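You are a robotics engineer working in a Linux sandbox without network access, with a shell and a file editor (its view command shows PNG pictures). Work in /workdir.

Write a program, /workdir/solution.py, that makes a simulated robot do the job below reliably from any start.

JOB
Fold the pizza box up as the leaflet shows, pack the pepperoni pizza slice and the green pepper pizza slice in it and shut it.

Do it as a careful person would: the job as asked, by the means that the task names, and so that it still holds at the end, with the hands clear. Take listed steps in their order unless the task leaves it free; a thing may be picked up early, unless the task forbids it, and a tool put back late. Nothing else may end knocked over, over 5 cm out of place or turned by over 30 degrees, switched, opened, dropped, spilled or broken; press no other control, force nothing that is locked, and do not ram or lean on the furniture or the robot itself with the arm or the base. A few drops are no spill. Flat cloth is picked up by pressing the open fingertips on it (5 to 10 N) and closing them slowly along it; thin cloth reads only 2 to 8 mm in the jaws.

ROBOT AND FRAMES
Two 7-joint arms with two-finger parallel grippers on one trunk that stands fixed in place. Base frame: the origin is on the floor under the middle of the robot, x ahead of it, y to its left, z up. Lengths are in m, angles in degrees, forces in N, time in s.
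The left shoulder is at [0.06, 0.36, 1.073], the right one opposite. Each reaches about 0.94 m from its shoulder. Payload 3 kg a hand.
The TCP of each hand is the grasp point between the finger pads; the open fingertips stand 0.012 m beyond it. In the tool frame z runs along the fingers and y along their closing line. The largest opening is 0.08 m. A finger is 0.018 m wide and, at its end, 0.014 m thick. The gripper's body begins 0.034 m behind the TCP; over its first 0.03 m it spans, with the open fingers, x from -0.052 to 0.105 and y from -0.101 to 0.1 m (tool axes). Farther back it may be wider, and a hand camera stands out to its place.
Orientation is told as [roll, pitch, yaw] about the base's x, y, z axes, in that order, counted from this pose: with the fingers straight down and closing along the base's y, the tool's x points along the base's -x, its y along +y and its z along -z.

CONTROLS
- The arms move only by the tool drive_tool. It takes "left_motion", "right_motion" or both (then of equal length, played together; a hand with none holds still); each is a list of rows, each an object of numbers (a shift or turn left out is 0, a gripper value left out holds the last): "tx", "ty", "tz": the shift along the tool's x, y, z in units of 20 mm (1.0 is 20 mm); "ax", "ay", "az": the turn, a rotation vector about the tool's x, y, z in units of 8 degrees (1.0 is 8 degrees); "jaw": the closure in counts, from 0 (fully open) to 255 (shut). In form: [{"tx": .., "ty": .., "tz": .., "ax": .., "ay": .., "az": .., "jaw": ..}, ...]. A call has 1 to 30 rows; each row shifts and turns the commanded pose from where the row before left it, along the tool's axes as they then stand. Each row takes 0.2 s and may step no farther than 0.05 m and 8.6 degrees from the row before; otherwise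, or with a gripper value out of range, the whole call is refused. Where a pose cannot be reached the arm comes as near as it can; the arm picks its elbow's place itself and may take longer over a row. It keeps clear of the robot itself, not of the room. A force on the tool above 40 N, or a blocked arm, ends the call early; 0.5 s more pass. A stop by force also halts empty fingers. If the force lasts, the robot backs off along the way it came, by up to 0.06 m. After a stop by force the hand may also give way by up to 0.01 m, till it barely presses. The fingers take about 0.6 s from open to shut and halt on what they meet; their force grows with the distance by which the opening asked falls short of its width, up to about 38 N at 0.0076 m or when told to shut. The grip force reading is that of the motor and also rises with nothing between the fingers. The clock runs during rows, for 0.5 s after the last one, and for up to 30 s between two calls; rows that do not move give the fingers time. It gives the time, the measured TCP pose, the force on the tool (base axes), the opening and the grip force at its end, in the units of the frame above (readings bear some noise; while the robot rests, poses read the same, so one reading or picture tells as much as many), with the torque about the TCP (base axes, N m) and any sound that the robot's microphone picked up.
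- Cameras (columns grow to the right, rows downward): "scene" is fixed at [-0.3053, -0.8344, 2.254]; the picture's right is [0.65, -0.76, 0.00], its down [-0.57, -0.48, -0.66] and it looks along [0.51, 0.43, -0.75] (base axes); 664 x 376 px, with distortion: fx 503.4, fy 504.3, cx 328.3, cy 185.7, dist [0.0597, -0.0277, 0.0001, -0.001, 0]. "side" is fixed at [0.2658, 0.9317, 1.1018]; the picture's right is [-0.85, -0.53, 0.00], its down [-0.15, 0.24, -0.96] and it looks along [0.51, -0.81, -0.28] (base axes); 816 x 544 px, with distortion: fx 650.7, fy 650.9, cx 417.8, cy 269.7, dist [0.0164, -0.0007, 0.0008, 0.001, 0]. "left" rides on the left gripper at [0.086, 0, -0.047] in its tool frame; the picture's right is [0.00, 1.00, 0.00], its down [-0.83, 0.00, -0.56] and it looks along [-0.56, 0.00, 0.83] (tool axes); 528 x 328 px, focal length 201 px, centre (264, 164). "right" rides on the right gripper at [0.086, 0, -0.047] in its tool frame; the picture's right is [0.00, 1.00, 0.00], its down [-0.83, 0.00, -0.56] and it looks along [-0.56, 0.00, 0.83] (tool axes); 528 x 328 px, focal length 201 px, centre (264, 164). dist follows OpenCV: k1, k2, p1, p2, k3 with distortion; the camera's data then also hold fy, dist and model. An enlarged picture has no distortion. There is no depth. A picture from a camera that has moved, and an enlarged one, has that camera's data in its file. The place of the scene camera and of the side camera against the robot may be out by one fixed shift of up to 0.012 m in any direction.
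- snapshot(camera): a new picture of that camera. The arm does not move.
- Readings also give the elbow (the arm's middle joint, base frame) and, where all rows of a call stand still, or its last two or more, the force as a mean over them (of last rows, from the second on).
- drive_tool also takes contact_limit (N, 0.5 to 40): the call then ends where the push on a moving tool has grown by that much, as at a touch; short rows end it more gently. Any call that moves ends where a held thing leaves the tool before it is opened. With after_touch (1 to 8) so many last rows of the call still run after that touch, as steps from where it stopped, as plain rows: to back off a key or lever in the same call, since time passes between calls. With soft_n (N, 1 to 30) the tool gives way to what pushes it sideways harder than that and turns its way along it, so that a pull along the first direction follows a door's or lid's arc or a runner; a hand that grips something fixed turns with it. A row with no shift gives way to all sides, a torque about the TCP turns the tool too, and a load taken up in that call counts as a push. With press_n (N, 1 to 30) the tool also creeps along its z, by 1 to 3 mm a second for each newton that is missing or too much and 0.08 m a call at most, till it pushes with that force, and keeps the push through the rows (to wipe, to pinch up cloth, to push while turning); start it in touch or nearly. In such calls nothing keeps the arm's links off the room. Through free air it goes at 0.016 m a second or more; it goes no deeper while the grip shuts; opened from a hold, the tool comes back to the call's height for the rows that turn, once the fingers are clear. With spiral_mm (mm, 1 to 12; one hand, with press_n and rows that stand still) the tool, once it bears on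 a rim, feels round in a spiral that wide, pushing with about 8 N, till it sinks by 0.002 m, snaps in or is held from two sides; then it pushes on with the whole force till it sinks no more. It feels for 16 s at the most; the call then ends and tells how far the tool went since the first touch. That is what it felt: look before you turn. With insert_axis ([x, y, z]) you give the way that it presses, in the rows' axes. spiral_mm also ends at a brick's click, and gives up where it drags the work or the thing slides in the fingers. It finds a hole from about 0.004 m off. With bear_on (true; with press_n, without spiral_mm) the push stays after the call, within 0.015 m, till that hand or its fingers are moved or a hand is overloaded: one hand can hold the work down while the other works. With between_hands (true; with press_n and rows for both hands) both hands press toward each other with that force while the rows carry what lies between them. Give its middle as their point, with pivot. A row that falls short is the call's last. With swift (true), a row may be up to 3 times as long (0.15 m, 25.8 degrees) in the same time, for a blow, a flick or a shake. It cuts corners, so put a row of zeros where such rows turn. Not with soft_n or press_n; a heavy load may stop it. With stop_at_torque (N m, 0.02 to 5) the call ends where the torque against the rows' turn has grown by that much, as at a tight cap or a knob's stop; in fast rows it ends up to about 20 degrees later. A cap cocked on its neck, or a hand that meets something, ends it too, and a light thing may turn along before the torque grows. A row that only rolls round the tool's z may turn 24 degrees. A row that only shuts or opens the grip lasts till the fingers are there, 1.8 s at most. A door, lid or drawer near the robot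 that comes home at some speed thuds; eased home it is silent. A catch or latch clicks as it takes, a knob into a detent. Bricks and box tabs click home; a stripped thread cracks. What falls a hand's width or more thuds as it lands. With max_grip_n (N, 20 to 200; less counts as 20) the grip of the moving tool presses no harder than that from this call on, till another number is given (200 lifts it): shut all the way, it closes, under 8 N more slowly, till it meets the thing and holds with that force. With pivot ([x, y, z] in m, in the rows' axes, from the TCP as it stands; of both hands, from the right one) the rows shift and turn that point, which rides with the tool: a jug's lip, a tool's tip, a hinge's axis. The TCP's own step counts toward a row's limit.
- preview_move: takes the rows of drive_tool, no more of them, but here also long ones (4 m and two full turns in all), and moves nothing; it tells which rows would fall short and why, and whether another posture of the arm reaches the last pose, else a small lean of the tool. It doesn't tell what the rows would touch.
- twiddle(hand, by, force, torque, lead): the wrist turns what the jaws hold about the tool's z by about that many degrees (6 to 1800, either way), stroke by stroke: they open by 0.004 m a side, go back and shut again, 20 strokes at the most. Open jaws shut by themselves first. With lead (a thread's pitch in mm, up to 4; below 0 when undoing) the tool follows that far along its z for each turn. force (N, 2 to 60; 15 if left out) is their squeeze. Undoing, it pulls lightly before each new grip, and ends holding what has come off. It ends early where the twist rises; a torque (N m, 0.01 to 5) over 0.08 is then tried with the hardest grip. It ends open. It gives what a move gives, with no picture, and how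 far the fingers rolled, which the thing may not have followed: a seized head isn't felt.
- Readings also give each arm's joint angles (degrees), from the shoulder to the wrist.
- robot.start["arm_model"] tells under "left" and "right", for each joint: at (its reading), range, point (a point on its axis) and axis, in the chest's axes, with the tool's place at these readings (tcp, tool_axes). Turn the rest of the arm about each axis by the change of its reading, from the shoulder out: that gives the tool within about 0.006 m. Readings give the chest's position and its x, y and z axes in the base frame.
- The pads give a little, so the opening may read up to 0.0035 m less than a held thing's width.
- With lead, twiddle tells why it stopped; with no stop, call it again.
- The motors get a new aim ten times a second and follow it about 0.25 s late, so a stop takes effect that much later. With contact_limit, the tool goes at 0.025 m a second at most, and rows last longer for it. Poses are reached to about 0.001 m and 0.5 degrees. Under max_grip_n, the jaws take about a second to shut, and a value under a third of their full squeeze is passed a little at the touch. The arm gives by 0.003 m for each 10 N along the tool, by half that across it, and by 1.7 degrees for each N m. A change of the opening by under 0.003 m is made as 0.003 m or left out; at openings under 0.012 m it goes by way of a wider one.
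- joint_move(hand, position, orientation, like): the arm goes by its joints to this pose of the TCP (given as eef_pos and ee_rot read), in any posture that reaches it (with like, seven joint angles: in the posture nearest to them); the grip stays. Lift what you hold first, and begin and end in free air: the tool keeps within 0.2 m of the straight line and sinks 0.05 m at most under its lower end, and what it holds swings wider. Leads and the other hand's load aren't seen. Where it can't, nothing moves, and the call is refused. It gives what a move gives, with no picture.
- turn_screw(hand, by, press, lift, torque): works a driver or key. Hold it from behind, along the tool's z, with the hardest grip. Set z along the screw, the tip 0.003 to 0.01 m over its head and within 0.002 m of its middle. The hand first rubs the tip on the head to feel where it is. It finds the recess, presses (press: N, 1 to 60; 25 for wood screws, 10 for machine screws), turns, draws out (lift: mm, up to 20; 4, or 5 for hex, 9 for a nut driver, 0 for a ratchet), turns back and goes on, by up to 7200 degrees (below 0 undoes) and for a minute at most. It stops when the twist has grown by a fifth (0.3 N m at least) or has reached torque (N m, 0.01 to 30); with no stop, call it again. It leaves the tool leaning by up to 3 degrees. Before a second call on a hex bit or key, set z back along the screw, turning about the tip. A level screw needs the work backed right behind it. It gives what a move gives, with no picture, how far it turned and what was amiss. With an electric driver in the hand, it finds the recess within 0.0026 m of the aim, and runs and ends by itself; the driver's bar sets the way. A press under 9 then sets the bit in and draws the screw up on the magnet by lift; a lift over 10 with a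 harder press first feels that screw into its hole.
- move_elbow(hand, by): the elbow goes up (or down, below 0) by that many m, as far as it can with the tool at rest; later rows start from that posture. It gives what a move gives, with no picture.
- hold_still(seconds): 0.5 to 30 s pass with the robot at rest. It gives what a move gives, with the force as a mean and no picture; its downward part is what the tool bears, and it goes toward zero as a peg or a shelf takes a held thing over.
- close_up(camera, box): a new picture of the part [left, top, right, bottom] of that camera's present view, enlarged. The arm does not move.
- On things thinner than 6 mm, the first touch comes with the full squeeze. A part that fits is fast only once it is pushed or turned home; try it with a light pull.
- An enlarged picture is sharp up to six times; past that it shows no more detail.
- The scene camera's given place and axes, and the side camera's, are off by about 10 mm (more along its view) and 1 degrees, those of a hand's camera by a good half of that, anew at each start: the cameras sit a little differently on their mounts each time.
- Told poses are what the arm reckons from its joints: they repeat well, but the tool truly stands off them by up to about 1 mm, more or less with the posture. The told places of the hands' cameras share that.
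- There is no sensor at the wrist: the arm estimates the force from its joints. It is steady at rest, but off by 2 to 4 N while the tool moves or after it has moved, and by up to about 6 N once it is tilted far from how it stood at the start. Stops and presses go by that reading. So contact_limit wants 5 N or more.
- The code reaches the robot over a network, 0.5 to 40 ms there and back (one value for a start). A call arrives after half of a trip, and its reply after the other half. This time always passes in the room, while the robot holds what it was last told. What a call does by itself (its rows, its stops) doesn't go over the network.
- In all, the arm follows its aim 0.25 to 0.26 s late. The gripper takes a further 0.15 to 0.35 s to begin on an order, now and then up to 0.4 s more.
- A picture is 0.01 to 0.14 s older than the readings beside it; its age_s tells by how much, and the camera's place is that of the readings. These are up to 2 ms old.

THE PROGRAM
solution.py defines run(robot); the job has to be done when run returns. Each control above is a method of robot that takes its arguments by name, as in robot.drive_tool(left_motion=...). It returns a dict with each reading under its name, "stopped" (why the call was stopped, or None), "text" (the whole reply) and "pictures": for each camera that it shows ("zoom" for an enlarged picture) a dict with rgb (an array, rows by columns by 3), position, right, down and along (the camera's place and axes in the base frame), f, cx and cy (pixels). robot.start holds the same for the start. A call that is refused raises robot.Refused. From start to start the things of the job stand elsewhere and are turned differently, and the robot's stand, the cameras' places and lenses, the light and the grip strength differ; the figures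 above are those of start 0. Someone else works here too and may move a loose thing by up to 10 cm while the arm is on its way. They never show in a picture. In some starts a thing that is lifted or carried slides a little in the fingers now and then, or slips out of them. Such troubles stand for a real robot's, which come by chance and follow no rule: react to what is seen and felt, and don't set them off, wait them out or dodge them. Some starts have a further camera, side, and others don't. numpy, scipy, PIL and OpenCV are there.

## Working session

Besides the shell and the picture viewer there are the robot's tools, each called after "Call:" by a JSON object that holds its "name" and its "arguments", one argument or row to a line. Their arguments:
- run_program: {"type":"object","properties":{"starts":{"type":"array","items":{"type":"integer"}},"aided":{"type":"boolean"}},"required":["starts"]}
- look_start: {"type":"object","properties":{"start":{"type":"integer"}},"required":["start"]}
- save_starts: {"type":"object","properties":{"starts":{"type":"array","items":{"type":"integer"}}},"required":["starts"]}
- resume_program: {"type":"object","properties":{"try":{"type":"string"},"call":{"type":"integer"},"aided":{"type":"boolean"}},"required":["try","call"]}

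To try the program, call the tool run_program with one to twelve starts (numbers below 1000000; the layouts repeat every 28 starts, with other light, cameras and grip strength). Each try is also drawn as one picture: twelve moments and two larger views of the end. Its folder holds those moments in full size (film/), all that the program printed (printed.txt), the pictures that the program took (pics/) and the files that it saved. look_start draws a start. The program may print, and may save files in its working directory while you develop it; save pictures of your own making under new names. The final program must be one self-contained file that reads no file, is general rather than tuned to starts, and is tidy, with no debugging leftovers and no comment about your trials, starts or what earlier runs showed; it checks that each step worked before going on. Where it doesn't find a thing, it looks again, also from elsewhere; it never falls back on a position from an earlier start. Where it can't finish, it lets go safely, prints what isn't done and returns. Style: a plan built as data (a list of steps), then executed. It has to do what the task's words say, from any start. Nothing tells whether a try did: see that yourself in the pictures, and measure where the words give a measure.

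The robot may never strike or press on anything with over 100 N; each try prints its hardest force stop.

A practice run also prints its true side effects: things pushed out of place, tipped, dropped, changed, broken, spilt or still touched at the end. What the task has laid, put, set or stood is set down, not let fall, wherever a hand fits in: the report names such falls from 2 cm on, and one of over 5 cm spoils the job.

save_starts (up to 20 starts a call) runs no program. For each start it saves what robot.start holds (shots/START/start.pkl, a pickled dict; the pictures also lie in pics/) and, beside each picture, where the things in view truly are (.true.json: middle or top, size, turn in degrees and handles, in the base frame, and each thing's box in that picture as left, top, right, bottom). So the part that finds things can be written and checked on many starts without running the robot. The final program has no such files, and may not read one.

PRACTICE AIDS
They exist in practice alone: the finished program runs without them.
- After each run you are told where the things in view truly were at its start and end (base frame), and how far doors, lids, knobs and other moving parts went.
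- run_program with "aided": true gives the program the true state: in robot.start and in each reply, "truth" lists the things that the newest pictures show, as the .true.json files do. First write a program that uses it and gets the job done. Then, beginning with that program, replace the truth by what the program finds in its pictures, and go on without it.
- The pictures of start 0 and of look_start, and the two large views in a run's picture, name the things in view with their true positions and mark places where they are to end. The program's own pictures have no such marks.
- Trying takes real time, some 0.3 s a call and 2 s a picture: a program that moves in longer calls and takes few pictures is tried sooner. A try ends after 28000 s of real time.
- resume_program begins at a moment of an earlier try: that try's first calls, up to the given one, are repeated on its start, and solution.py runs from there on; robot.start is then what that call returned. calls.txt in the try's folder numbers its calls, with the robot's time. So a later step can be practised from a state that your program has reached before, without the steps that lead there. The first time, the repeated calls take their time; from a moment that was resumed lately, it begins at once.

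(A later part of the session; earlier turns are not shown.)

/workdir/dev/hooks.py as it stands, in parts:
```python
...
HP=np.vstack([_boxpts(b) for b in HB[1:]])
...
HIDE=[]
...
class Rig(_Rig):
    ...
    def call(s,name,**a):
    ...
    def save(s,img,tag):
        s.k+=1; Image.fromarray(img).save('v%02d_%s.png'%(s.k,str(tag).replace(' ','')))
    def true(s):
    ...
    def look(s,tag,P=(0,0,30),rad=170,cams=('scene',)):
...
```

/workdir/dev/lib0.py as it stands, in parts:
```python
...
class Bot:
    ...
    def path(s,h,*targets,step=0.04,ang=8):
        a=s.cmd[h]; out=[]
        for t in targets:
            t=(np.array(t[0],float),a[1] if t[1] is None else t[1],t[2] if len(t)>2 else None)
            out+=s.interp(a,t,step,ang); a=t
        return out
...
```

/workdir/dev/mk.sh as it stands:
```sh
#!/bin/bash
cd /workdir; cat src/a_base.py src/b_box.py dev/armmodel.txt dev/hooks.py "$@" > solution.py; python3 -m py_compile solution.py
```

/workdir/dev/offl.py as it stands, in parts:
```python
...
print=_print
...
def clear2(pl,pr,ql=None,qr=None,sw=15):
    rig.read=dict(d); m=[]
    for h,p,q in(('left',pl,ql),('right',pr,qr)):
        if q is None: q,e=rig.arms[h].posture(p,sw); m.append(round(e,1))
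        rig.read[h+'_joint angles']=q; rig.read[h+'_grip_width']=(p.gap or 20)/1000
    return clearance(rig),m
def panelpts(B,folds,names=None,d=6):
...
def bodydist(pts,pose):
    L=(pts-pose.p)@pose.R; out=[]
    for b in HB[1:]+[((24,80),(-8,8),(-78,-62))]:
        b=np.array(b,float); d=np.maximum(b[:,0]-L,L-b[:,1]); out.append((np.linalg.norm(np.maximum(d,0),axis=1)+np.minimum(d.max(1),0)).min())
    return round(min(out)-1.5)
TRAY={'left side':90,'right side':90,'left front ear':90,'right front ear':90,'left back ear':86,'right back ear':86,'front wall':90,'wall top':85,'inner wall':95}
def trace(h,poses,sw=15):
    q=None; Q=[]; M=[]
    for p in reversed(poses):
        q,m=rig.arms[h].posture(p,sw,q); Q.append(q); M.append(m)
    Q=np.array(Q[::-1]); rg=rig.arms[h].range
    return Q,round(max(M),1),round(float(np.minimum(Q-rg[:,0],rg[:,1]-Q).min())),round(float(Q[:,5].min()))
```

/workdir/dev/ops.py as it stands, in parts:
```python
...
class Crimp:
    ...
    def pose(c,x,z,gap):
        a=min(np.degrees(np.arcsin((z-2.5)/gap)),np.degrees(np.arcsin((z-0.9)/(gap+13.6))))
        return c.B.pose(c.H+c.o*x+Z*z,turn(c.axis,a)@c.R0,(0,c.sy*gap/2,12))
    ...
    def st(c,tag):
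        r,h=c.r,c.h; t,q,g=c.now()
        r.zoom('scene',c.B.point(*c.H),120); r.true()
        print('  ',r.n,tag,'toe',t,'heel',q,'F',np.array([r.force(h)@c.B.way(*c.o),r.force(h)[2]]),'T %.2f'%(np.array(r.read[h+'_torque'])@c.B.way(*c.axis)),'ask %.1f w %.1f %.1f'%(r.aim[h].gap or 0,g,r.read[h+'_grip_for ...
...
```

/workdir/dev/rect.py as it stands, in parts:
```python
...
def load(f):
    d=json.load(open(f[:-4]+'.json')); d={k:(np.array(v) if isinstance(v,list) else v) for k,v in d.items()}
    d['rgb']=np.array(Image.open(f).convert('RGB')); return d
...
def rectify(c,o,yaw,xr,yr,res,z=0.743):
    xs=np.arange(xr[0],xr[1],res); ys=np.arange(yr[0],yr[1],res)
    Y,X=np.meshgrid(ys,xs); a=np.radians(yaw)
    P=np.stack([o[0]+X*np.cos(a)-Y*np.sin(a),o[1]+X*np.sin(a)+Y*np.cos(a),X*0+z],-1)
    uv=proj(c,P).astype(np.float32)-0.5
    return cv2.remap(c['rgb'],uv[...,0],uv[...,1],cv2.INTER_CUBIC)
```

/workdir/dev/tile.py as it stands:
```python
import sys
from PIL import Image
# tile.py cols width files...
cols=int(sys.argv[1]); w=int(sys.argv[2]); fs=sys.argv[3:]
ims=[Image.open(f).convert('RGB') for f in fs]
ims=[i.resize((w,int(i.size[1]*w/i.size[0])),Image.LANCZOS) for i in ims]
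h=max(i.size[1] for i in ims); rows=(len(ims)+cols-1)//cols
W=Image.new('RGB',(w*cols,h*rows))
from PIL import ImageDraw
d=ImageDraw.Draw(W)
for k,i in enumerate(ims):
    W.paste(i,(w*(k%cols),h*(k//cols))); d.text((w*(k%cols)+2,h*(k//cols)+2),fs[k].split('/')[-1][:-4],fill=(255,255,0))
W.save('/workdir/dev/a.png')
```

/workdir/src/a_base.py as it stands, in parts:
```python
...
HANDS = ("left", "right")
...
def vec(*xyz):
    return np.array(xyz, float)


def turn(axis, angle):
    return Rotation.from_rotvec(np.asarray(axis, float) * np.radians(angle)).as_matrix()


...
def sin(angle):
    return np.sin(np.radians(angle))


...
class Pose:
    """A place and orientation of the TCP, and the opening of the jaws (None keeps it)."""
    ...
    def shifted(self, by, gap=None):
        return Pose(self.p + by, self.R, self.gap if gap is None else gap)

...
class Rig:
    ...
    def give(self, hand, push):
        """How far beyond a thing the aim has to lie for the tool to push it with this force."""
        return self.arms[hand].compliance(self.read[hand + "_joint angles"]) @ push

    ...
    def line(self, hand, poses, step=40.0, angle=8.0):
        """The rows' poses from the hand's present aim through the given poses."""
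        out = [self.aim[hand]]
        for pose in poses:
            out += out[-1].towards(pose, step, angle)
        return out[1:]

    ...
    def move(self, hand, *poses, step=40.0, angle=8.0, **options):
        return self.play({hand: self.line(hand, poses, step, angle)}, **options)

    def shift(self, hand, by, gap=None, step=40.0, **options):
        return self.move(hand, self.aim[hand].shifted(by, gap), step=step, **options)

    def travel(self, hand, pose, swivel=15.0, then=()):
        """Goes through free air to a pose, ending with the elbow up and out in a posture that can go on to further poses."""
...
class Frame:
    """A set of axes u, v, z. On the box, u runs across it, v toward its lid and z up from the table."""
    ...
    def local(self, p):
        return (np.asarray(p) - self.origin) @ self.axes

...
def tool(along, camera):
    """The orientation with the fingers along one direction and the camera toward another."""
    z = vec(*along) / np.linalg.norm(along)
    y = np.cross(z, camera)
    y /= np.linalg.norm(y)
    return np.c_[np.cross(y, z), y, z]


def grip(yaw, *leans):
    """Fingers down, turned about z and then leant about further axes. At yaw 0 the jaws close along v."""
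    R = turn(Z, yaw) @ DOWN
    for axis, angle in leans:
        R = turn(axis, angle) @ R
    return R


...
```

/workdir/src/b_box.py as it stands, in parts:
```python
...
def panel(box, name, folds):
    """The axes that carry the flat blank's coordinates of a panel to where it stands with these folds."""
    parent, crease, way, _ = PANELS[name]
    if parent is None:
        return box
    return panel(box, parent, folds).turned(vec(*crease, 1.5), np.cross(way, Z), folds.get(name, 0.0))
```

Call:
{"name": "resume_program", "arguments": {
  "try": "runs/058_start1",
  "call": 376,
  "aided": true
}}

```text
start 1: the program ran to its end; ended at 679 s after 43 calls; force stops 0; side effects: none; picture: runs/060_start1/film.png
truly, at the start (base frame, m): pizza box middle [0.642, 0.087, 0.741], turned -3.0 degrees; pepperoni pizza slice middle [0.618, -0.292, 0.761], turned -115.0 degrees; pizza box inside top [0.642, 0.088, 0.743], turned -3.0 degrees; green pepper pizza slice middle [0.759, -0.367, 0.761], turned -120.0 degrees; pizza box left back ear middle [0.532, 0.212, 0.741], turned to 0.0 degrees (shut 90.0, open 0.0); pizza box back wall middle [0.648, 0.207, 0.741], turned to -0.0 degrees (shut 90.0, open 0.0); pizza box left side middle [0.526, 0.092, 0.741], turned to 0.0 degrees (shut 90.0, open 0.0); pizza box left lid wing middle [0.548, 0.331, 0.741], turned to 0.0 degrees (shut 90.0, open 0.0); pizza box lid middle [0.653, 0.323, 0.741], turned to 0.0 degrees (shut 90.0, open 0.0); pizza box right back ear middle [0.763, 0.201, 0.741], turned to 0.0 degrees (shut 90.0, open 0.0); pizza box right side middle [0.757, 0.081, 0.741], turned to 0.0 degrees (shut 90.0, open 0.0); pizza box left front ear middle [0.521, -0.03, 0.741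], turned to -0.0 degrees (shut 90.0, open 0.0); serving board middle [0.688, -0.329, 0.746], turned -118.0 degrees; pizza box front wall middle [0.636, -0.034, 0.741], turned to -0.0 degrees (shut 90.0, open 0.0); pizza box wall top middle [0.635, -0.061, 0.741], turned to -0.0 degrees (shut 90.0, open 0.0); pizza box right lid wing middle [0.759, 0.321, 0.741], turned to 0.0 degrees (shut 90.0, open 0.0)
truly, at the end (base frame, m): pizza box middle [0.644, 0.133, 0.741], turned 87.0 degrees; pepperoni pizza slice middle [0.677, 0.128, 0.752], turned -3.0 degrees; pizza box inside top [0.643, 0.133, 0.743], turned 87.0 degrees; green pepper pizza slice middle [0.603, 0.135, 0.752], turned -3.0 degrees; serving board middle [0.688, -0.329, 0.746], turned -118.0 degrees; pizza box right lid wing middle [0.618, 0.224, 0.848], turned to 83.1 degrees (shut 90.0, open 0.0); pizza box left lid wing middle [0.608, 0.046, 0.848], turned to 83.1 degrees (shut 90.0, open 0.0)
truly, parts that move: pizza box left back ear turns from 90 (shut) to 0 (open) degrees: 0 at the start, 0 to 90 on the way, 88.4 at the end; pizza box back wall turns from 90 (shut) to 0 (open) degrees: -0 at the start, -0 to 90.5 on the way, 76.2 at the end; pizza box left side turns from 90 (shut) to 0 (open) degrees: 0 at the start, 0 to 90 on the way, 88.6 at the end; pizza box left lid wing turns from 90 (shut) to 0 (open) degrees: 0 at the start, 0 to 87.8 on the way, 83.1 at the end; pizza box lid turns from 90 (shut) to 0 (open) degrees: 0 at the start, 0 to 77.4 on the way, 54.7 at the end; pizza box right back ear turns from 90 (shut) to 0 (open) degrees: 0 at the start, 0 to 90 on the way, 88.4 at the end; pizza box right side turns from 90 (shut) to 0 (open) degrees: 0 at the start, 0 to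 89.9 on the way, 88.6 at the end; pizza box left front ear turns from 90 (shut) to 0 (open) degrees: -0 at the start, -0 to 89.6 on the way, 89.6 at the end
```

```bash
cd /workdir; cat runs/060_start1/log.txt; python3 dev/tile.py 4 400 $(ls runs/060_start1/v*.png | sed -n '4p;6p;8p;10p;13p;15p;16p;18p')
```

```text
LOOK 3 a [647.8 120.6] 80.1 t 0 0.741 bwall=90 Llidwing=88 lid=60 lidflap=66 Rlidwing=88
LOOK 6 a [647.8 120.6] 80.1 t 0 0.741 bwall=90 Llidwing=88 lid=60 lidflap=66 Rlidwing=88
  7 block r tip [ -9.2 107.4  27. ] err [0.6 0.1 0.1] F [ 2.4 -0.2 -2.1] w 69.8 0.0 cl (265, 120)
LOOK 10 a [648.  120.6] 80.1 t 0 0.741 bwall=90 Llidwing=88 lid=59 lidflap=66 Rlidwing=88
LOOK 15 f [648.  120.6] 80.1 t 0 0.741 bwall=90 Llidwing=87 lid=59 lidflap=66 Rlidwing=87
  16 (68, 102, 8) l tip [  9.4 -84.8  94.9] err [-0.  -0.5  0.2] F [-1.1 -1.4  1. ] w 50.3 0.1 cl (44, 80)
  16  r tip [ -9.5 107.8  27.2] err [0.3 0.3 0.3] F [ 1.8  1.1 -0.9] w 69.8 0.0 cl (44, 80)
LOOK 18 f [648.  120.8] 80.0 t 0 0.741 bwall=90 Llidwing=87 lid=59 lidflap=96 Rlidwing=87
  19 (76, 103, 8) l tip [  9.3 -90.1  72.6] err [-0.  -1.3  2.9] F [-1.2 -3.5  3.2] w 50.3 0.3 cl (32, 79)
  19  r tip [ -9.8 107.9  27.1] err [0.3 0.5 0.2] F [ 1.6  1.8 -1.3] w 69.8 0.1 cl (32, 79)
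LOOK 21 f [648.  120.6] 80.1 t 0 0.741 bwall=90 Llidwing=87 lid=62 lidflap=85 Rlidwing=87
  22 (82, 100, 8) l tip [  9.7 -93.1  54.5] err [ 0.2 -1.8  3.7] F [-1.  -8.   5.5] w 50.3 0.5 cl (23, 82)
  22  r tip [ -9.3 110.1  26.6] err [ 0.5  2.5 -0.3] F [ 1.7  6.5 -1.8] w 69.8 0.0 cl (23, 82)
LOOK 24 f [648.  120.6] 80.1 t 0 0.741 bwall=85 Llidwing=87 lid=73 lidflap=82 Rlidwing=87
LOOK 26 f [651.  119.8] 80.0 t 0 0.741 bwall=85 Llidwing=87 lid=73 lidflap=66 Rlidwing=87
  29 down l tip [ 11.8 -73.6  59.7] err [  1.1 -10.3  13.9] F [ -0.2 -28.9  14.2] w 50.3 0.0 cl (16, 63)
  29  r tip [ -6.7 124.   24.1] err [ 2.8 13.2 -2.7] F [ 0.4 24.3 -3.1] w 69.8 0.0 cl (16, 63)
LOOK 31 down [637.6 124.4] 80.8 t 2 0.746 bwall=86 Llidwing=87 lid=77 lidflap=100 Rlidwing=87
LOOK 34 up [654.6 120. ] 80.4 t 0 0.741 bwall=78 Llidwing=84 lid=56 lidflap=84 Rlidwing=84
CLEAR 36 (1, 62, 259, 216)
LOOK 40 free [654.6 120. ] 80.4 t 0 0.741 bwall=76? Llidwing=83 lid=55? lidflap=66? Rlidwing=83
LOOK 43 free [654.6 120. ] 80.4 t 0 0.741 bwall=76? Llidwing=83 lid=55? lidflap=66? Rlidwing=83
```

View /workdir/dev/a.png

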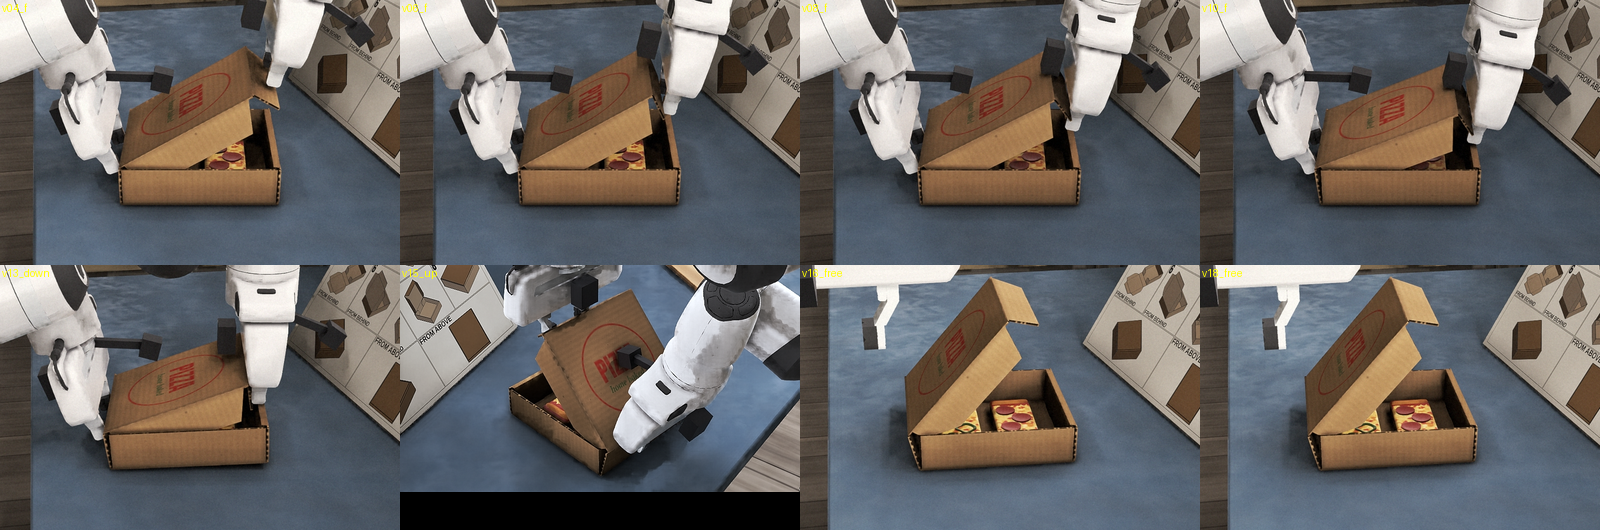

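```bash
cd /workdir; cat >> dev/ops2.py <<'E'
def astride(B,beta,g,reach,tau,cam=1,u=0):
    R=turn(U,tau)@tool(Z,cam*U); sy=np.sign(R[1,1])
    return panel(B,'lid',{'back wall':90,'lid':beta}).pose((u,327.7+reach,g*sin(tau)),R,(0,sy*g/2,12),g)
def finish(r,B,K,b0=60):
    A=lambda *a: astride(B,*a,cam=CAM)
    p=A(b0-4,80,22,20); r.travel(K,p.shifted(Z*110),then=[A(90,60,0,0)]); r.move(K,p,step=15)
    for seg in ([(b0-4,80,22,20),(66,80,21,20)],[(66,80,21,20),(68,50,-3.5,20)],[(68,50,-3.5,20),(76,50,-3.5,20)],[(76,50,-3.5,20),(81.5,50,-3.5,20)],[(81.5,50,-3.5,20),(83,60,4,12)],[(83,60,4,12),(88,60,0,0)]):
        r.move(K,*[A(*(vec(*a)+(vec(*b)-a)*k/6)) for a,b in zip(seg,seg[1:]) for k in range(1,7)],step=4); r.st(K,seg[-1]); r.look('f',(0,0,60),170,('side',))
    r.shift(K,Z*6); r.move(K,A(86,30,-22,0)); r.move(K,A(90,30,-22,0).shifted(r.give(K,-10*Z)),step=2); r.st(K,'down'); r.look('down',(0,0,60),170,('side',))
    r.call('hold_still',seconds=5)
    r.shift(K,Z*15,step=3); r.shift(K,Z*120); r.look('up',(0,0,60),170,('side',))
    r.call('hold_still',seconds=30); r.look('free',(0,0,60),170,('scene','side'))
CAM=1
E
cat > dev/e25.py <<'E'
HIDE[:]=["ear","front wall","inner","top","side"]
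def run(robot):
    r=Rig(robot); r.B=B=Frame((648,120.7,740),80); K,F='left','right'
    r.travel(F,Pose((450,-300,1050),grip(90)))
    finish(r,B,K)
E
cat > /tmp/s2.py <<'E'
exec(open('/workdir/dev/offl.py').read())
exec(open('/workdir/dev/ops2.py').read())
B=Frame((648,120.7,740),80)
for cam in (1,-1):
  P=[astride(B,*a,cam=cam) for a in ((56,80,22,20),(68,50,-3.5,20),(81.5,50,-3.5,20),(90,60,0,0))]
  for p in P: print(B.local(p.p),B.axes.T@p.R[:,2])
  for h in HANDS: print(cam,h,trace(h,P)[1:])
E
python3 /tmp/s2.py; dev/mk.sh dev/ops.py dev/ops2.py dev/e25.py
```

```text
[ -0.  -46.2 144.9] [-0.  -0.2 -1. ]
[ -0.  -50.4 113.6] [-0. -0. -1.]
[ -0.  -61.2  77.5] [-0.   0.2 -1. ]
[ -0.  -56.5  63.2] [ 0. -0. -1.]
1 left (np.float64(0.0), 47, 31)
1 right (np.float64(18.5), 4, 56)
[ -0.  -46.2 144.9] [-0.  -0.2 -1. ]
[ -0.  -50.4 113.6] [-0. -0. -1.]
[ -0.  -61.2  77.5] [-0.   0.2 -1. ]
[ -0.  -56.5  63.2] [ 0. -0. -1.]
-1 left (np.float64(0.1), 4, 28)
-1 right (np.float64(11.8), 20, 53)
```

Call:
{"name": "resume_program", "arguments": {
  "try": "runs/060_start1",
  "call": 377,
  "aided": true
}}

```text
start 1: the program ran to its end; ended at 668 s after 29 calls; force stops 0; side effects: none; picture: runs/061_start1/film.png
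truly, at the start (base frame, m): pizza box middle [0.642, 0.087, 0.741], turned -3.0 degrees; pepperoni pizza slice middle [0.618, -0.292, 0.761], turned -115.0 degrees; pizza box inside top [0.642, 0.088, 0.743], turned -3.0 degrees; green pepper pizza slice middle [0.759, -0.367, 0.761], turned -120.0 degrees; pizza box left back ear middle [0.532, 0.212, 0.741], turned to 0.0 degrees (shut 90.0, open 0.0); pizza box back wall middle [0.648, 0.207, 0.741], turned to -0.0 degrees (shut 90.0, open 0.0); pizza box left side middle [0.526, 0.092, 0.741], turned to 0.0 degrees (shut 90.0, open 0.0); pizza box left lid wing middle [0.548, 0.331, 0.741], turned to 0.0 degrees (shut 90.0, open 0.0); pizza box lid middle [0.653, 0.323, 0.741], turned to 0.0 degrees (shut 90.0, open 0.0); pizza box right back ear middle [0.763, 0.201, 0.741], turned to 0.0 degrees (shut 90.0, open 0.0); pizza box right side middle [0.757, 0.081, 0.741], turned to 0.0 degrees (shut 90.0, open 0.0); pizza box left front ear middle [0.521, -0.03, 0.741], turned to -0.0 degrees (shut 90.0, open 0.0); serving board middle [0.688, -0.329, 0.746], turned -118.0 degrees; pizza box front wall middle [0.636, -0.034, 0.741], turned to -0.0 degrees (shut 90.0, open 0.0); pizza box wall top middle [0.635, -0.061, 0.741], turned to -0.0 degrees (shut 90.0, open 0.0); pizza box right lid wing middle [0.759, 0.321, 0.741], turned to 0.0 degrees (shut 90.0, open 0.0)
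truly, at the end (base frame, m): pizza box middle [0.638, 0.123, 0.741], turned 80.0 degrees; pepperoni pizza slice middle [0.671, 0.114, 0.752], turned -10.0 degrees; pizza box wall top middle [0.73, 0.106, 0.79], turned to 80.9 degrees (shut 90.0, open 0.0); pizza box lid flap middle [0.74, 0.104, 0.789], turned to 26.5 degrees (shut 90.0, open 0.0); pizza box lid middle [0.633, 0.124, 0.793], turned to 87.7 degrees (shut 90.0, open 0.0); pizza box inner wall middle [0.726, 0.107, 0.767], turned to 98.1 degrees (shut 90.0, open 0.0); pizza box front wall middle [0.733, 0.106, 0.766], turned to 89.5 degrees (shut 90.0, open 0.0); pizza box left front ear middle [0.719, 0.045, 0.766], turned to 89.6 degrees (shut 90.0, open 0.0); pizza box right lid wing middle [0.652, 0.209, 0.775], turned to 87.7 degrees (shut 90.0, open 0.0); pizza box left lid wing middle [0.621, 0.036, 0.775], turned to 87.7 degrees (shut 90.0, open 0.0); pizza box right side middle [0.654, 0.213, 0.766], turned to 89.6 degrees (shut 90.0, open 0.0); pizza box left side middle [0.622, 0.032, 0.766], turned to 89.6 degrees (shut 90.0, open 0.0); pizza box back wall middle [0.543, 0.14, 0.766], turned to 89.9 degrees (shut 90.0, open 0.0); pizza box right back ear middle [0.557, 0.203, 0.766], turned to 89.6 degrees (shut 90.0, open 0.0); pizza box left back ear middle [0.534, 0.075, 0.766], turned to 89.6 degrees (shut 90.0, open 0.0); box leaflet middle [0.976, 0.227, 0.873], turned -82.0 degrees
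truly, parts that move: pizza box left back ear turns from 90 (shut) to 0 (open) degrees: 0 at the start, 0 to 90 on the way, 89.6 at the end; pizza box back wall turns from 90 (shut) to 0 (open) degrees: -0 at the start, -0 to 90.5 on the way, 89.9 at the end; pizza box left side turns from 90 (shut) to 0 (open) degrees: 0 at the start, 0 to 90 on the way, 89.6 at the end; pizza box left lid wing turns from 90 (shut) to 0 (open) degrees: 0 at the start, 0 to 87.8 on the way, 87.7 at the end; pizza box lid turns from 90 (shut) to 0 (open) degrees: 0 at the start, 0 to 88.2 on the way, 87.7 at the end; pizza box right back ear turns from 90 (shut) to 0 (open) degrees: 0 at the start, 0 to 90 on the way, 89.6 at the end; pizza box right side turns from 90 (shut) to 0 (open) degrees: 0 at the start, 0 to 89.9 on the way, 89.6 at the end; pizza box left front ear turns from 90 (shut) to 0 (open) degrees: -0 at the start, -0 to 89.6 on the way, 89.6 at the end
```

```bash
cd /workdir; cat runs/061_start1/log.txt; python3 dev/tile.py 4 400 $(ls runs/061_start1/v*.png | sed -n '1,2p;4,7p;9,10p')
```

```text
  5 (66, 80, 21, 20) l tip [  0.4 -60.9 107.1] err [ 0.4 -0.4  0.9] F [1.1 0.3 2.2] w 80.0 0.1 cl (350, 316)
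LOOK 7 f [648. 120.] 79.9 t 0 0.741 bwall=90 Llidwing=88 lid=65 lidflap=66 Rlidwing=88
  8 (68, 50, -3.5, 20) l tip [  0.7 -51.2 102.2] err [-0.1 -0.5  0.6] F [ 0.  -1.8  2.6] w 50.7 1.9 cl (349, 315)
LOOK 9 f [645. 121.] 79.9 t 0 0.741 bwall=90 Llidwing=88 lid=68 lidflap=92 Rlidwing=88
  10 (76, 50, -3.5, 20) l tip [  0.  -60.   81.3] err [-0.3 -0.3  0.7] F [-0.  -0.9  2. ] w 50.3 1.8 cl (351, 316)
LOOK 11 f [642. 121.] 79.9 t 0 0.741 bwall=90 Llidwing=88 lid=76 lidflap=82 Rlidwing=88
  12 (81.5, 50, -3.5, 20) l tip [  0.8 -65.3  72.9] err [-0.1 -0.5  7.2] F [ 2.1  4.3 15.7] w 51.9 4.9 cl (356, 315)
LOOK 13 f [640.2 122. ] 79.7 t 0 0.741 bwall=90 Llidwing=88 lid=78 lidflap=77 Rlidwing=88
  14 (83, 60, 4, 12) l tip [  0.9 -68.5  65. ] err [ 0.5 -0.   0.8] F [-1.1  0.4  1.1] w 60.1 0.8 cl (359, 320)
LOOK 15 f [639. 122.] 79.9 t 0 0.741 bwall=90 Llidwing=88 lid=82 lidflap=64 Rlidwing=88
  16 (88, 60, 0, 0) l tip [ -0.2 -66.4  59.6] err [-0.5 -0.9  3.1] F [-1.2 -2.2  6.5] w 59.3 0.0 cl (367, 324)
LOOK 17 f [638.4 122. ] 79.8 t 0 0.741 bwall=90 Llidwing=88 lid=86 lidflap=40 Rlidwing=88
  20 down l tip [  0.6 -59.6  54.7] err [-0.5 -2.   9.6] F [-1.   2.3 15.9] w 29.6 0.0 cl (368, 324)
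LOOK 21 down [638.2 122. ] 79.7 t 0 0.741 bwall=90 Llidwing=88 lid=88 lidflap=11 Rlidwing=88
LOOK 25 up [638. 123.] 79.9 t 0 0.741 bwall=90 Llidwing=88 lid=88 lidflap=25 Rlidwing=88
LOOK 29 free [638. 123.] 79.9 t 0 0.741 bwall=90 Llidwing=88 lid=88 lidflap=26 Rlidwing=88
```

View /workdir/dev/a.png

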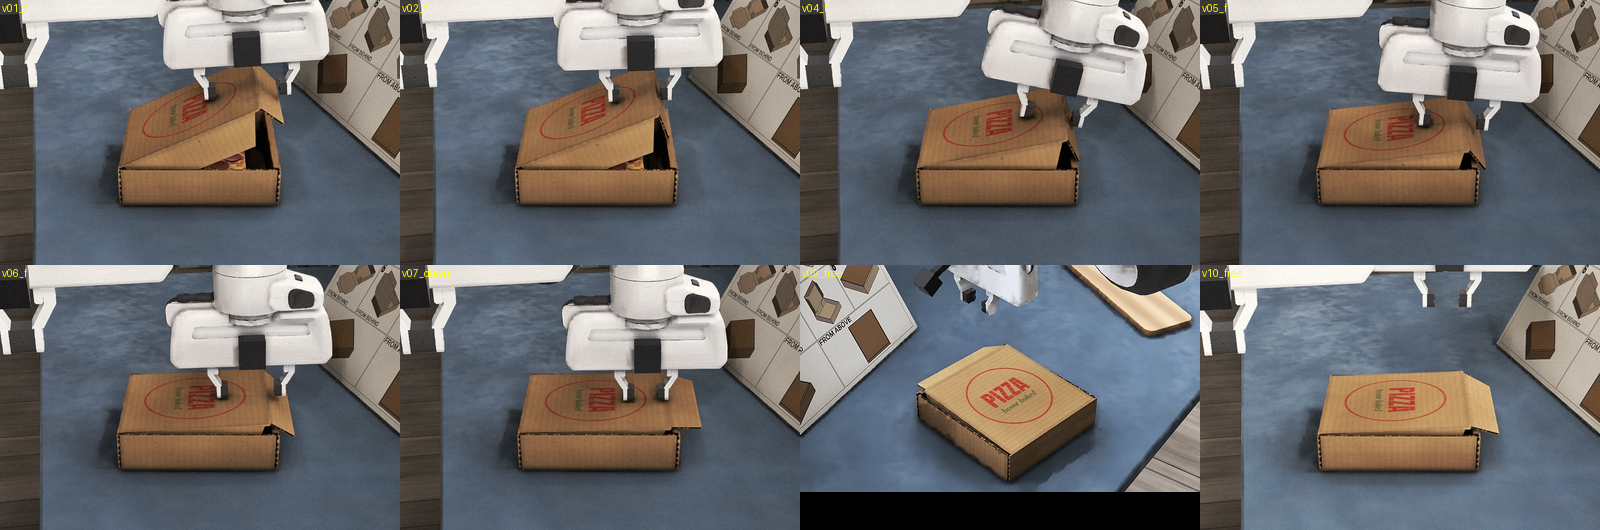

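```bash
cd /workdir; cat >> dev/ops2.py <<'E'
BLOCK=lambda B,out=0,z=30: B.pose((0,98+out,z),grip(-90,(U,-35)),(-9,0,12),70)
E
cat > dev/e25.py <<'E'
HIDE[:]=["ear","front wall","inner","top","side"]
def run(robot):
    r=Rig(robot); r.B=B=Frame((648,120.7,740),80); K,F='left','right'
    r.travel(F,BLOCK(B,35,200)); r.move(F,BLOCK(B,35,110),BLOCK(B,25)); r.move(F,BLOCK(B,0.5),step=6); r.st(F,'block')
    finish(r,B,K)
E
sed -i 's/(68,50,-3.5,20)/(68,50,-6.5,20)/g; s/(76,50,-3.5,20)/(76,50,-6.5,20)/g; s/(81.5,50,-3.5,20)/(82,50,-6.5,20)/g' dev/ops2.py
cat > /tmp/s2.py <<'E'
exec(open('/workdir/dev/offl.py').read())
exec(open('/workdir/dev/ops2.py').read())
B=Frame((648,120.7,740),80)
P=[astride(B,*a) for a in ((56,80,22,20),(68,50,-3.5,20),(81.5,50,-3.5,20),(90,60,0,0),(90,30,-22,0))]
for p in P: print(clear2(p,BLOCK(B)))
print(trace('right',[BLOCK(B,35,200),BLOCK(B)]),(HP@BLOCK(B).R.T+BLOCK(B).p)[:,2].min(),bodydist(panelpts(B,{**TRAY,'back wall':90,'lid':60,'flap':66,'left wing':90,'right wing':90}),BLOCK(B)))
E
python3 /tmp/s2.py; dev/mk.sh dev/ops.py dev/ops2.py dev/e25.py
```

```text
((28, 58), [np.float64(0.0), np.float64(0.0)])
((55, 59), [np.float64(0.0), np.float64(0.0)])
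((78, 70), [np.float64(0.0), np.float64(0.0)])
((37, 49), [np.float64(0.0), np.float64(0.0)])
((33, 42), [np.float64(0.0), np.float64(0.0)])
(array([[ 26.9,  28.7,  30.7, 106.4, -64.5,  51.1, 106.8],
       [ 47.1,  46.7,   2.6,  97.8, -66.4,  34.4, 115. ]]), np.float64(0.0), 4, 34) 752.0406796042671 29
```

Call:
{"name": "resume_program", "arguments": {
  "try": "runs/060_start1",
  "call": 377,
  "aided": true
}}

```text
start 1: the program ran to its end; ended at 673 s after 32 calls; force stops 0; side effects: none; picture: runs/062_start1/film.png
truly, at the start (base frame, m): pizza box middle [0.642, 0.087, 0.741], turned -3.0 degrees; pepperoni pizza slice middle [0.618, -0.292, 0.761], turned -115.0 degrees; pizza box inside top [0.642, 0.088, 0.743], turned -3.0 degrees; green pepper pizza slice middle [0.759, -0.367, 0.761], turned -120.0 degrees; pizza box left back ear middle [0.532, 0.212, 0.741], turned to 0.0 degrees (shut 90.0, open 0.0); pizza box back wall middle [0.648, 0.207, 0.741], turned to -0.0 degrees (shut 90.0, open 0.0); pizza box left side middle [0.526, 0.092, 0.741], turned to 0.0 degrees (shut 90.0, open 0.0); pizza box left lid wing middle [0.548, 0.331, 0.741], turned to 0.0 degrees (shut 90.0, open 0.0); pizza box lid middle [0.653, 0.323, 0.741], turned to 0.0 degrees (shut 90.0, open 0.0); pizza box right back ear middle [0.763, 0.201, 0.741], turned to 0.0 degrees (shut 90.0, open 0.0); pizza box right side middle [0.757, 0.081, 0.741], turned to 0.0 degrees (shut 90.0, open 0.0); pizza box left front ear middle [0.521, -0.03, 0.741], turned to -0.0 degrees (shut 90.0, open 0.0); serving board middle [0.688, -0.329, 0.746], turned -118.0 degrees; pizza box front wall middle [0.636, -0.034, 0.741], turned to -0.0 degrees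 (shut 90.0, open 0.0); pizza box wall top middle [0.635, -0.061, 0.741], turned to -0.0 degrees (shut 90.0, open 0.0); pizza box right lid wing middle [0.759, 0.321, 0.741], turned to 0.0 degrees (shut 90.0, open 0.0)
truly, at the end (base frame, m): pizza box middle [0.65, 0.12, 0.741], turned 80.0 degrees; pepperoni pizza slice middle [0.683, 0.112, 0.752], turned -10.0 degrees; pizza box back wall middle [0.554, 0.137, 0.766], turned to 87.5 degrees (shut 90.0, open 0.0); pizza box right back ear middle [0.569, 0.2, 0.766], turned to 89.4 degrees (shut 90.0, open 0.0); pizza box left back ear middle [0.547, 0.073, 0.766], turned to 89.4 degrees (shut 90.0, open 0.0); pizza box lid middle [0.643, 0.121, 0.787], turned to 94.0 degrees (shut 90.0, open 0.0); pizza box right lid wing middle [0.661, 0.207, 0.768], turned to 87.7 degrees (shut 90.0, open 0.0); pizza box left lid wing middle [0.63, 0.034, 0.768], turned to 87.7 degrees (shut 90.0, open 0.0); pizza box right side middle [0.666, 0.21, 0.766], turned to 89.5 degrees (shut 90.0, open 0.0); pizza box left side middle [0.634, 0.03, 0.766], turned to 89.5 degrees (shut 90.0, open 0.0); pizza box wall top middle [0.742, 0.104, 0.79], turned to 80.0 degrees (shut 90.0, open 0.0); pizza box inner wall middle [0.738, 0.105, 0.767], turned to 99.0 degrees (shut 90.0, open 0.0); pizza box lid flap middle [0.734, 0.105, 0.765], turned to 85.7 degrees (shut 90.0, open 0.0); pizza box front wall middle [0.745, 0.103, 0.766], turned to 89.5 degrees (shut 90.0, open 0.0); box leaflet middle [0.976, 0.227, 0.873], turned -82.0 degrees
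truly, parts that move: pizza box left back ear turns from 90 (shut) to 0 (open) degrees: 0 at the start, 0 to 90 on the way, 89.4 at the end; pizza box back wall turns from 90 (shut) to 0 (open) degrees: -0 at the start, -0 to 90.5 on the way, 87.5 at the end; pizza box left side turns from 90 (shut) to 0 (open) degrees: 0 at the start, 0 to 90 on the way, 89.5 at the end; pizza box left lid wing turns from 90 (shut) to 0 (open) degrees: 0 at the start, 0 to 87.8 on the way, 87.7 at the end; pizza box lid turns from 90 (shut) to 0 (open) degrees: 0 at the start, 0 to 94 on the way, 94 at the end; pizza box right back ear turns from 90 (shut) to 0 (open) degrees: 0 at the start, 0 to 90 on the way, 89.4 at the end; pizza box right side turns from 90 (shut) to 0 (open) degrees: 0 at the start, 0 to 89.9 on the way, 89.5 at the end; pizza box left front ear turns from 90 (shut) to 0 (open) degrees: -0 at the start, -0 to 89.6 on the way, 89.6 at the end
```

```bash
cd /workdir; cat runs/062_start1/log.txt; python3 dev/tile.py 4 400 $(ls runs/062_start1/v*.png | sed -n '1,2p;4,7p;9,10p')
```

```text
  4 block r tip [  0.  106.1  24.3] err [-0.   0.3 -0.6] F [1.2 1.8 0. ] w 69.8 0.0 cl (272, 135)
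  8 (66, 80, 21, 20) l tip [ -0.  -60.4 107.1] err [-0.   0.   0.9] F [-0.1  0.6  1.2] w 80.0 0.1 cl (58, 68)
LOOK 10 f [649.6 120.4] 80.2 t 0 0.741 bwall=90 Llidwing=88 lid=64 lidflap=66 Rlidwing=88
  11 (68, 50, -6.5, 20) l tip [  0.1 -47.7 102.2] err [ 0.3 -1.3  1.7] F [ 0.  -5.6  3. ] w 51.5 2.4 cl (53, 60)
LOOK 12 f [647.4 121. ] 80.1 t 0 0.741 bwall=90 Llidwing=87 lid=68 lidflap=104 Rlidwing=87
  13 (76, 50, -6.5, 20) l tip [ -0.1 -55.5  81.9] err [ 0.1 -1.2  2. ] F [-2.3 -3.1  2.1] w 51.1 1.6 cl (73, 66)
LOOK 14 f [647.4 121. ] 80.1 t 0 0.741 bwall=89 Llidwing=88 lid=76 lidflap=104 Rlidwing=88
  15 (82, 50, -6.5, 20) l tip [ -0.  -57.8  65.3] err [ 0.3 -1.2  1.2] F [-0.3 -4.5  2.6] w 51.1 1.8 cl (79, 71)
LOOK 16 f [647.4 121. ] 80.1 t 0 0.741 bwall=89 Llidwing=88 lid=82 lidflap=104 Rlidwing=88
  17 (83, 60, 4, 12) l tip [ -0.2 -61.   65.2] err [0.1 0.2 1. ] F [-1.7  0.4  2.3] w 58.1 0.0 cl (63, 61)
LOOK 18 f [649.4 120. ] 80.1 t 0 0.741 bwall=89 Llidwing=88 lid=83 lidflap=94 Rlidwing=88
  19 (88, 60, 0, 0) l tip [  0.6 -54.9  56.9] err [ 0.2 -0.1  0.4] F [-0.8 -0.5  0.8] w 60.8 0.0 cl (35, 48)
LOOK 20 f [649. 120.] 79.9 t 0 0.741 bwall=88 Llidwing=88 lid=90 lidflap=90 Rlidwing=88
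  23 down l tip [  1.6 -47.4  47.7] err [ 0.5 -0.7  2.7] F [-1.6 -0.6  4.9] w 30.0 0.1 cl (31, 41)
LOOK 24 down [649.4 120. ] 80.1 t 0 0.741 bwall=87 Llidwing=88 lid=94 lidflap=86 Rlidwing=88
LOOK 28 up [650. 120.] 79.9 t 0 0.741 bwall=88 Llidwing=88 lid=94 lidflap=86 Rlidwing=88
LOOK 32 free [650. 120.] 79.9 t 0 0.741 bwall=88 Llidwing=88 lid=94 lidflap=86 Rlidwing=88
```

View /workdir/dev/a.png

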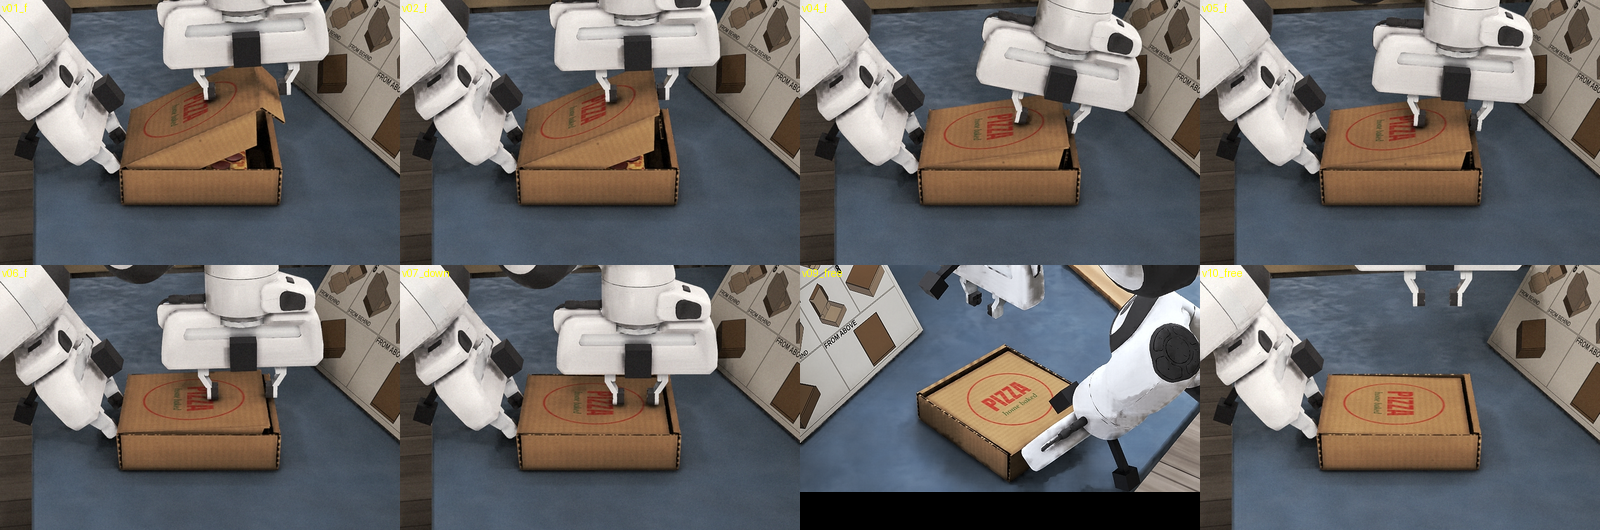

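```bash
cd /workdir; cat dev/rect.py; python3 - <<'E'
import json,glob,pickle,numpy as np
for n in range(28):
    T={}
    for f in glob.glob(f'shots/{n}/pics/*.true.json'):
        d=json.load(open(f))
        for t in (d if isinstance(d,list) else d.get('things',d)): T[t['name']]=t
    s=pickle.load(open(f'shots/{n}/start.pkl','rb'))
    g=lambda k:(('%4d %4d %4d'%(T[k]['centre'][0]*1000,T[k]['centre'][1]*1000,T[k].get('yaw',0))) if k in T else ' '*14)
    print('%2d'%n,g('pizza box'),'|',g('serving board'),'|',g('box leaflet'),'|',T['pizza box']['size'] if 'pizza box' in T else '',T['pizza box']['foot_top_z'][0] if 'pizza box' in T else '',np.round(s['left_eef_pos'],2),np.round(s['right_eef_pos'],2),round(s['chest position'][2],3),[k for k in T if not any(x in k for x in('pizza','board','leaflet'))])
E
```

```text
import numpy as np, json, cv2
from PIL import Image
def load(f):
    d=json.load(open(f[:-4]+'.json')); d={k:(np.array(v) if isinstance(v,list) else v) for k,v in d.items()}
    d['rgb']=np.array(Image.open(f).convert('RGB')); return d
def proj(c,P):
    d=P-c['position']; z=d@c['along']; x=d@c['right']/z; y=d@c['down']/z
    if 'dist' in c:
        k1,k2,p1,p2,k3=c['dist']; r2=x*x+y*y; k=1+k1*r2+k2*r2*r2+k3*r2**3
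        x,y=x*k+2*p1*x*y+p2*(r2+2*x*x),y*k+p1*(r2+2*y*y)+2*p2*x*y
    return np.stack([c['cx']+c['f']*x,c['cy']+c.get('fy',c['f'])*y],-1)
def rectify(c,o,yaw,xr,yr,res,z=0.743):
    xs=np.arange(xr[0],xr[1],res); ys=np.arange(yr[0],yr[1],res)
    Y,X=np.meshgrid(ys,xs); a=np.radians(yaw)
    P=np.stack([o[0]+X*np.cos(a)-Y*np.sin(a),o[1]+X*np.sin(a)+Y*np.cos(a),X*0+z],-1)
    uv=proj(c,P).astype(np.float32)-0.5
    return cv2.remap(c['rgb'],uv[...,0],uv[...,1],cv2.INTER_CUBIC)
 0  713  284 -180 |                |                | [0.183, 0.193, 0.003] 0.74 [0.59 0.3  1.04] [ 0.39 -0.62  1.01] 1.073 []
 1  642   87   -3 |  688 -329 -118 |                | [0.183, 0.193, 0.003] 0.74 [0.57 0.17 1.02] [ 0.52 -0.38  1.05] 1.073 []
 2  731  213   -8 |  756 -231  -75 |                | [0.183, 0.193, 0.003] 0.74 [0.52 0.3  1.01] [ 0.55 -0.16  1.06] 1.073 []
 3  700  198   -8 |                |                | [0.183, 0.193, 0.003] 0.74 [0.55 0.27 1.02] [ 0.45 -0.74  0.98] 1.073 []
 4  681  253   29 |  773  -56  -91 |                | [0.183, 0.193, 0.003] 0.74 [0.56 0.32 0.98] [ 0.63 -0.15  1.04] 1.073 []
 5  660  252  -19 |                |                | [0.183, 0.193, 0.003] 0.74 [0.61 0.3  0.98] [ 0.55 -0.12  1.04] 1.073 []
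 6  691  119   36 |  764 -208  -49 |                | [0.183, 0.193, 0.003] 0.74 [0.5  0.21 1.01] [ 0.51 -0.21  1.06] 1.073 []
 7  629  203   28 |  795 -123  139 |                | [0.183, 0.193, 0.003] 0.74 [0.45 0.29 0.99] [ 0.55 -0.19  1.04] 1.073 []
 8  691  179   -9 |  760 -293   85 |                | [0.183, 0.193, 0.003] 0.74 [0.55 0.21 1.04] [ 0.58 -0.36  0.99] 1.073 []
 9  651  179  -22 |  678 -201   43 |                | [0.183, 0.193, 0.003] 0.74 [0.53 0.32 1.04] [ 0.61 -0.18  1.04] 1.073 []
10  714   93    0 |  780 -201  -96 |                | [0.183, 0.193, 0.003] 0.74 [0.53 0.22 1.03] [ 0.48 -0.28  1.02] 1.073 []
11  692  393    8 |  799 -160  148 |                | [0.183, 0.193, 0.003] 0.74 [0.51 0.33 0.98] [ 0.67 -0.11  0.97] 1.073 []
12  723  166   -1 |  659 -252  141 |                | [0.183, 0.193, 0.003] 0.74 [0.51 0.17 1.03] [ 0.51 -0.25  0.99] 1.073 []
13  649  226   24 |                |                | [0.183, 0.193, 0.003] 0.74 [0.57 0.28 1.07] [ 0.39 -0.61  1.01] 1.073 []
14  616   98   17 |                |                | [0.183, 0.193, 0.003] 0.74 [0.57 0.15 1.08] [ 0.51 -0.23  1.04] 1.073 []
15  615   70  -13 |                |                | [0.183, 0.193, 0.003] 0.74 [0.48 0.05 1.04] [ 0.48 -0.35  1.08] 1.073 []
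16  571  301   -8 |  713  -60   72 |                | [0.183, 0.193, 0.003] 0.74 [0.57 0.39 1.05] [ 0.55 -0.17  1.03] 1.073 []
17  635  232   22 |                |                | [0.183, 0.193, 0.003] 0.74 [0.45 0.28 1.06] [ 0.4  -0.6   1.01] 1.073 []
18  653   84   -8 |                |                | [0.183, 0.193, 0.003] 0.74 [0.66 0.18 1.05] [ 0.31 -0.7   0.97] 1.073 []
19  687  230   -5 |                |                | [0.183, 0.193, 0.003] 0.74 [0.5  0.23 1.08] [ 0.37 -0.64  1.01] 1.073 []
20  640  282    9 |                |                | [0.183, 0.193, 0.003] 0.74 [0.58 0.31 0.98] [ 0.56 -0.12  1.03] 1.073 []
21  644  249    3 |                |                | [0.183, 0.193, 0.003] 0.74 [0.6  0.33 1.07] [ 0.4  -0.6   1.03] 1.073 []
22  682  236    4 |  674 -161 -139 |                | [0.183, 0.193, 0.003] 0.74 [0.54 0.31 0.99] [ 0.63 -0.19  1.02] 1.073 []
23  700  110   -7 |                |                | [0.183, 0.193, 0.003] 0.74 [0.66 0.19 0.98] [ 0.53 -0.25  1.06] 1.073 []
24  616  134   -3 |  595 -265   -2 |                | [0.183, 0.193, 0.003] 0.74 [0.54 0.22 1.02] [ 0.46 -0.26  1.01] 1.073 []
25  703  151    0 |  674 -123   86 |                | [0.183, 0.193, 0.003] 0.74 [0.62 0.25 1.06] [ 0.51 -0.17  1.02] 1.073 []
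26  699  178   38 |  740 -164  -63 |                | [0.183, 0.193, 0.003] 0.74 [0.6  0.3  1.06] [ 0.59 -0.17  1.  ] 1.073 []
27  663  161    3 |  707 -138  118 |                | [0.183, 0.193, 0.003] 0.74 [0.59 0.32 1.01] [ 0.59 -0.2   1.03] 1.073 []
```

```bash
cd /workdir; cat > /tmp/v1.py <<'E'
import sys; sys.path.insert(0,'dev')
from rect import *
ims=[]
for n in range(28):
    acc=None
    c=load(f'shots/{n}/pics/000_scene.png')
    im=rectify(c,(0,0),0,(0.25,1.2),(-0.7,0.9),0.005,0.74)[::-1,::-1].copy()
    for x in (0.4,0.6,0.8,1.0): cv2.line(im,(0,int((1.2-x)/0.005)),(6,int((1.2-x)/0.005)),(255,255,0))
    for y in (-0.4,0,0.4): cv2.line(im,(int((0.9-y)/0.005),184),(int((0.9-y)/0.005),190),(255,255,0))
    cv2.putText(im,str(n),(8,14),0,0.5,(255,255,0)); ims.append(im[:190,:320])
while len(ims)%5: ims.append(ims[0]*0)
Image.fromarray(np.vstack([np.hstack(ims[i:i+5]) for i in range(0,len(ims),5)])).save('dev/a.png')
E
python3 /tmp/v1.py
```

```text
(no output)
```

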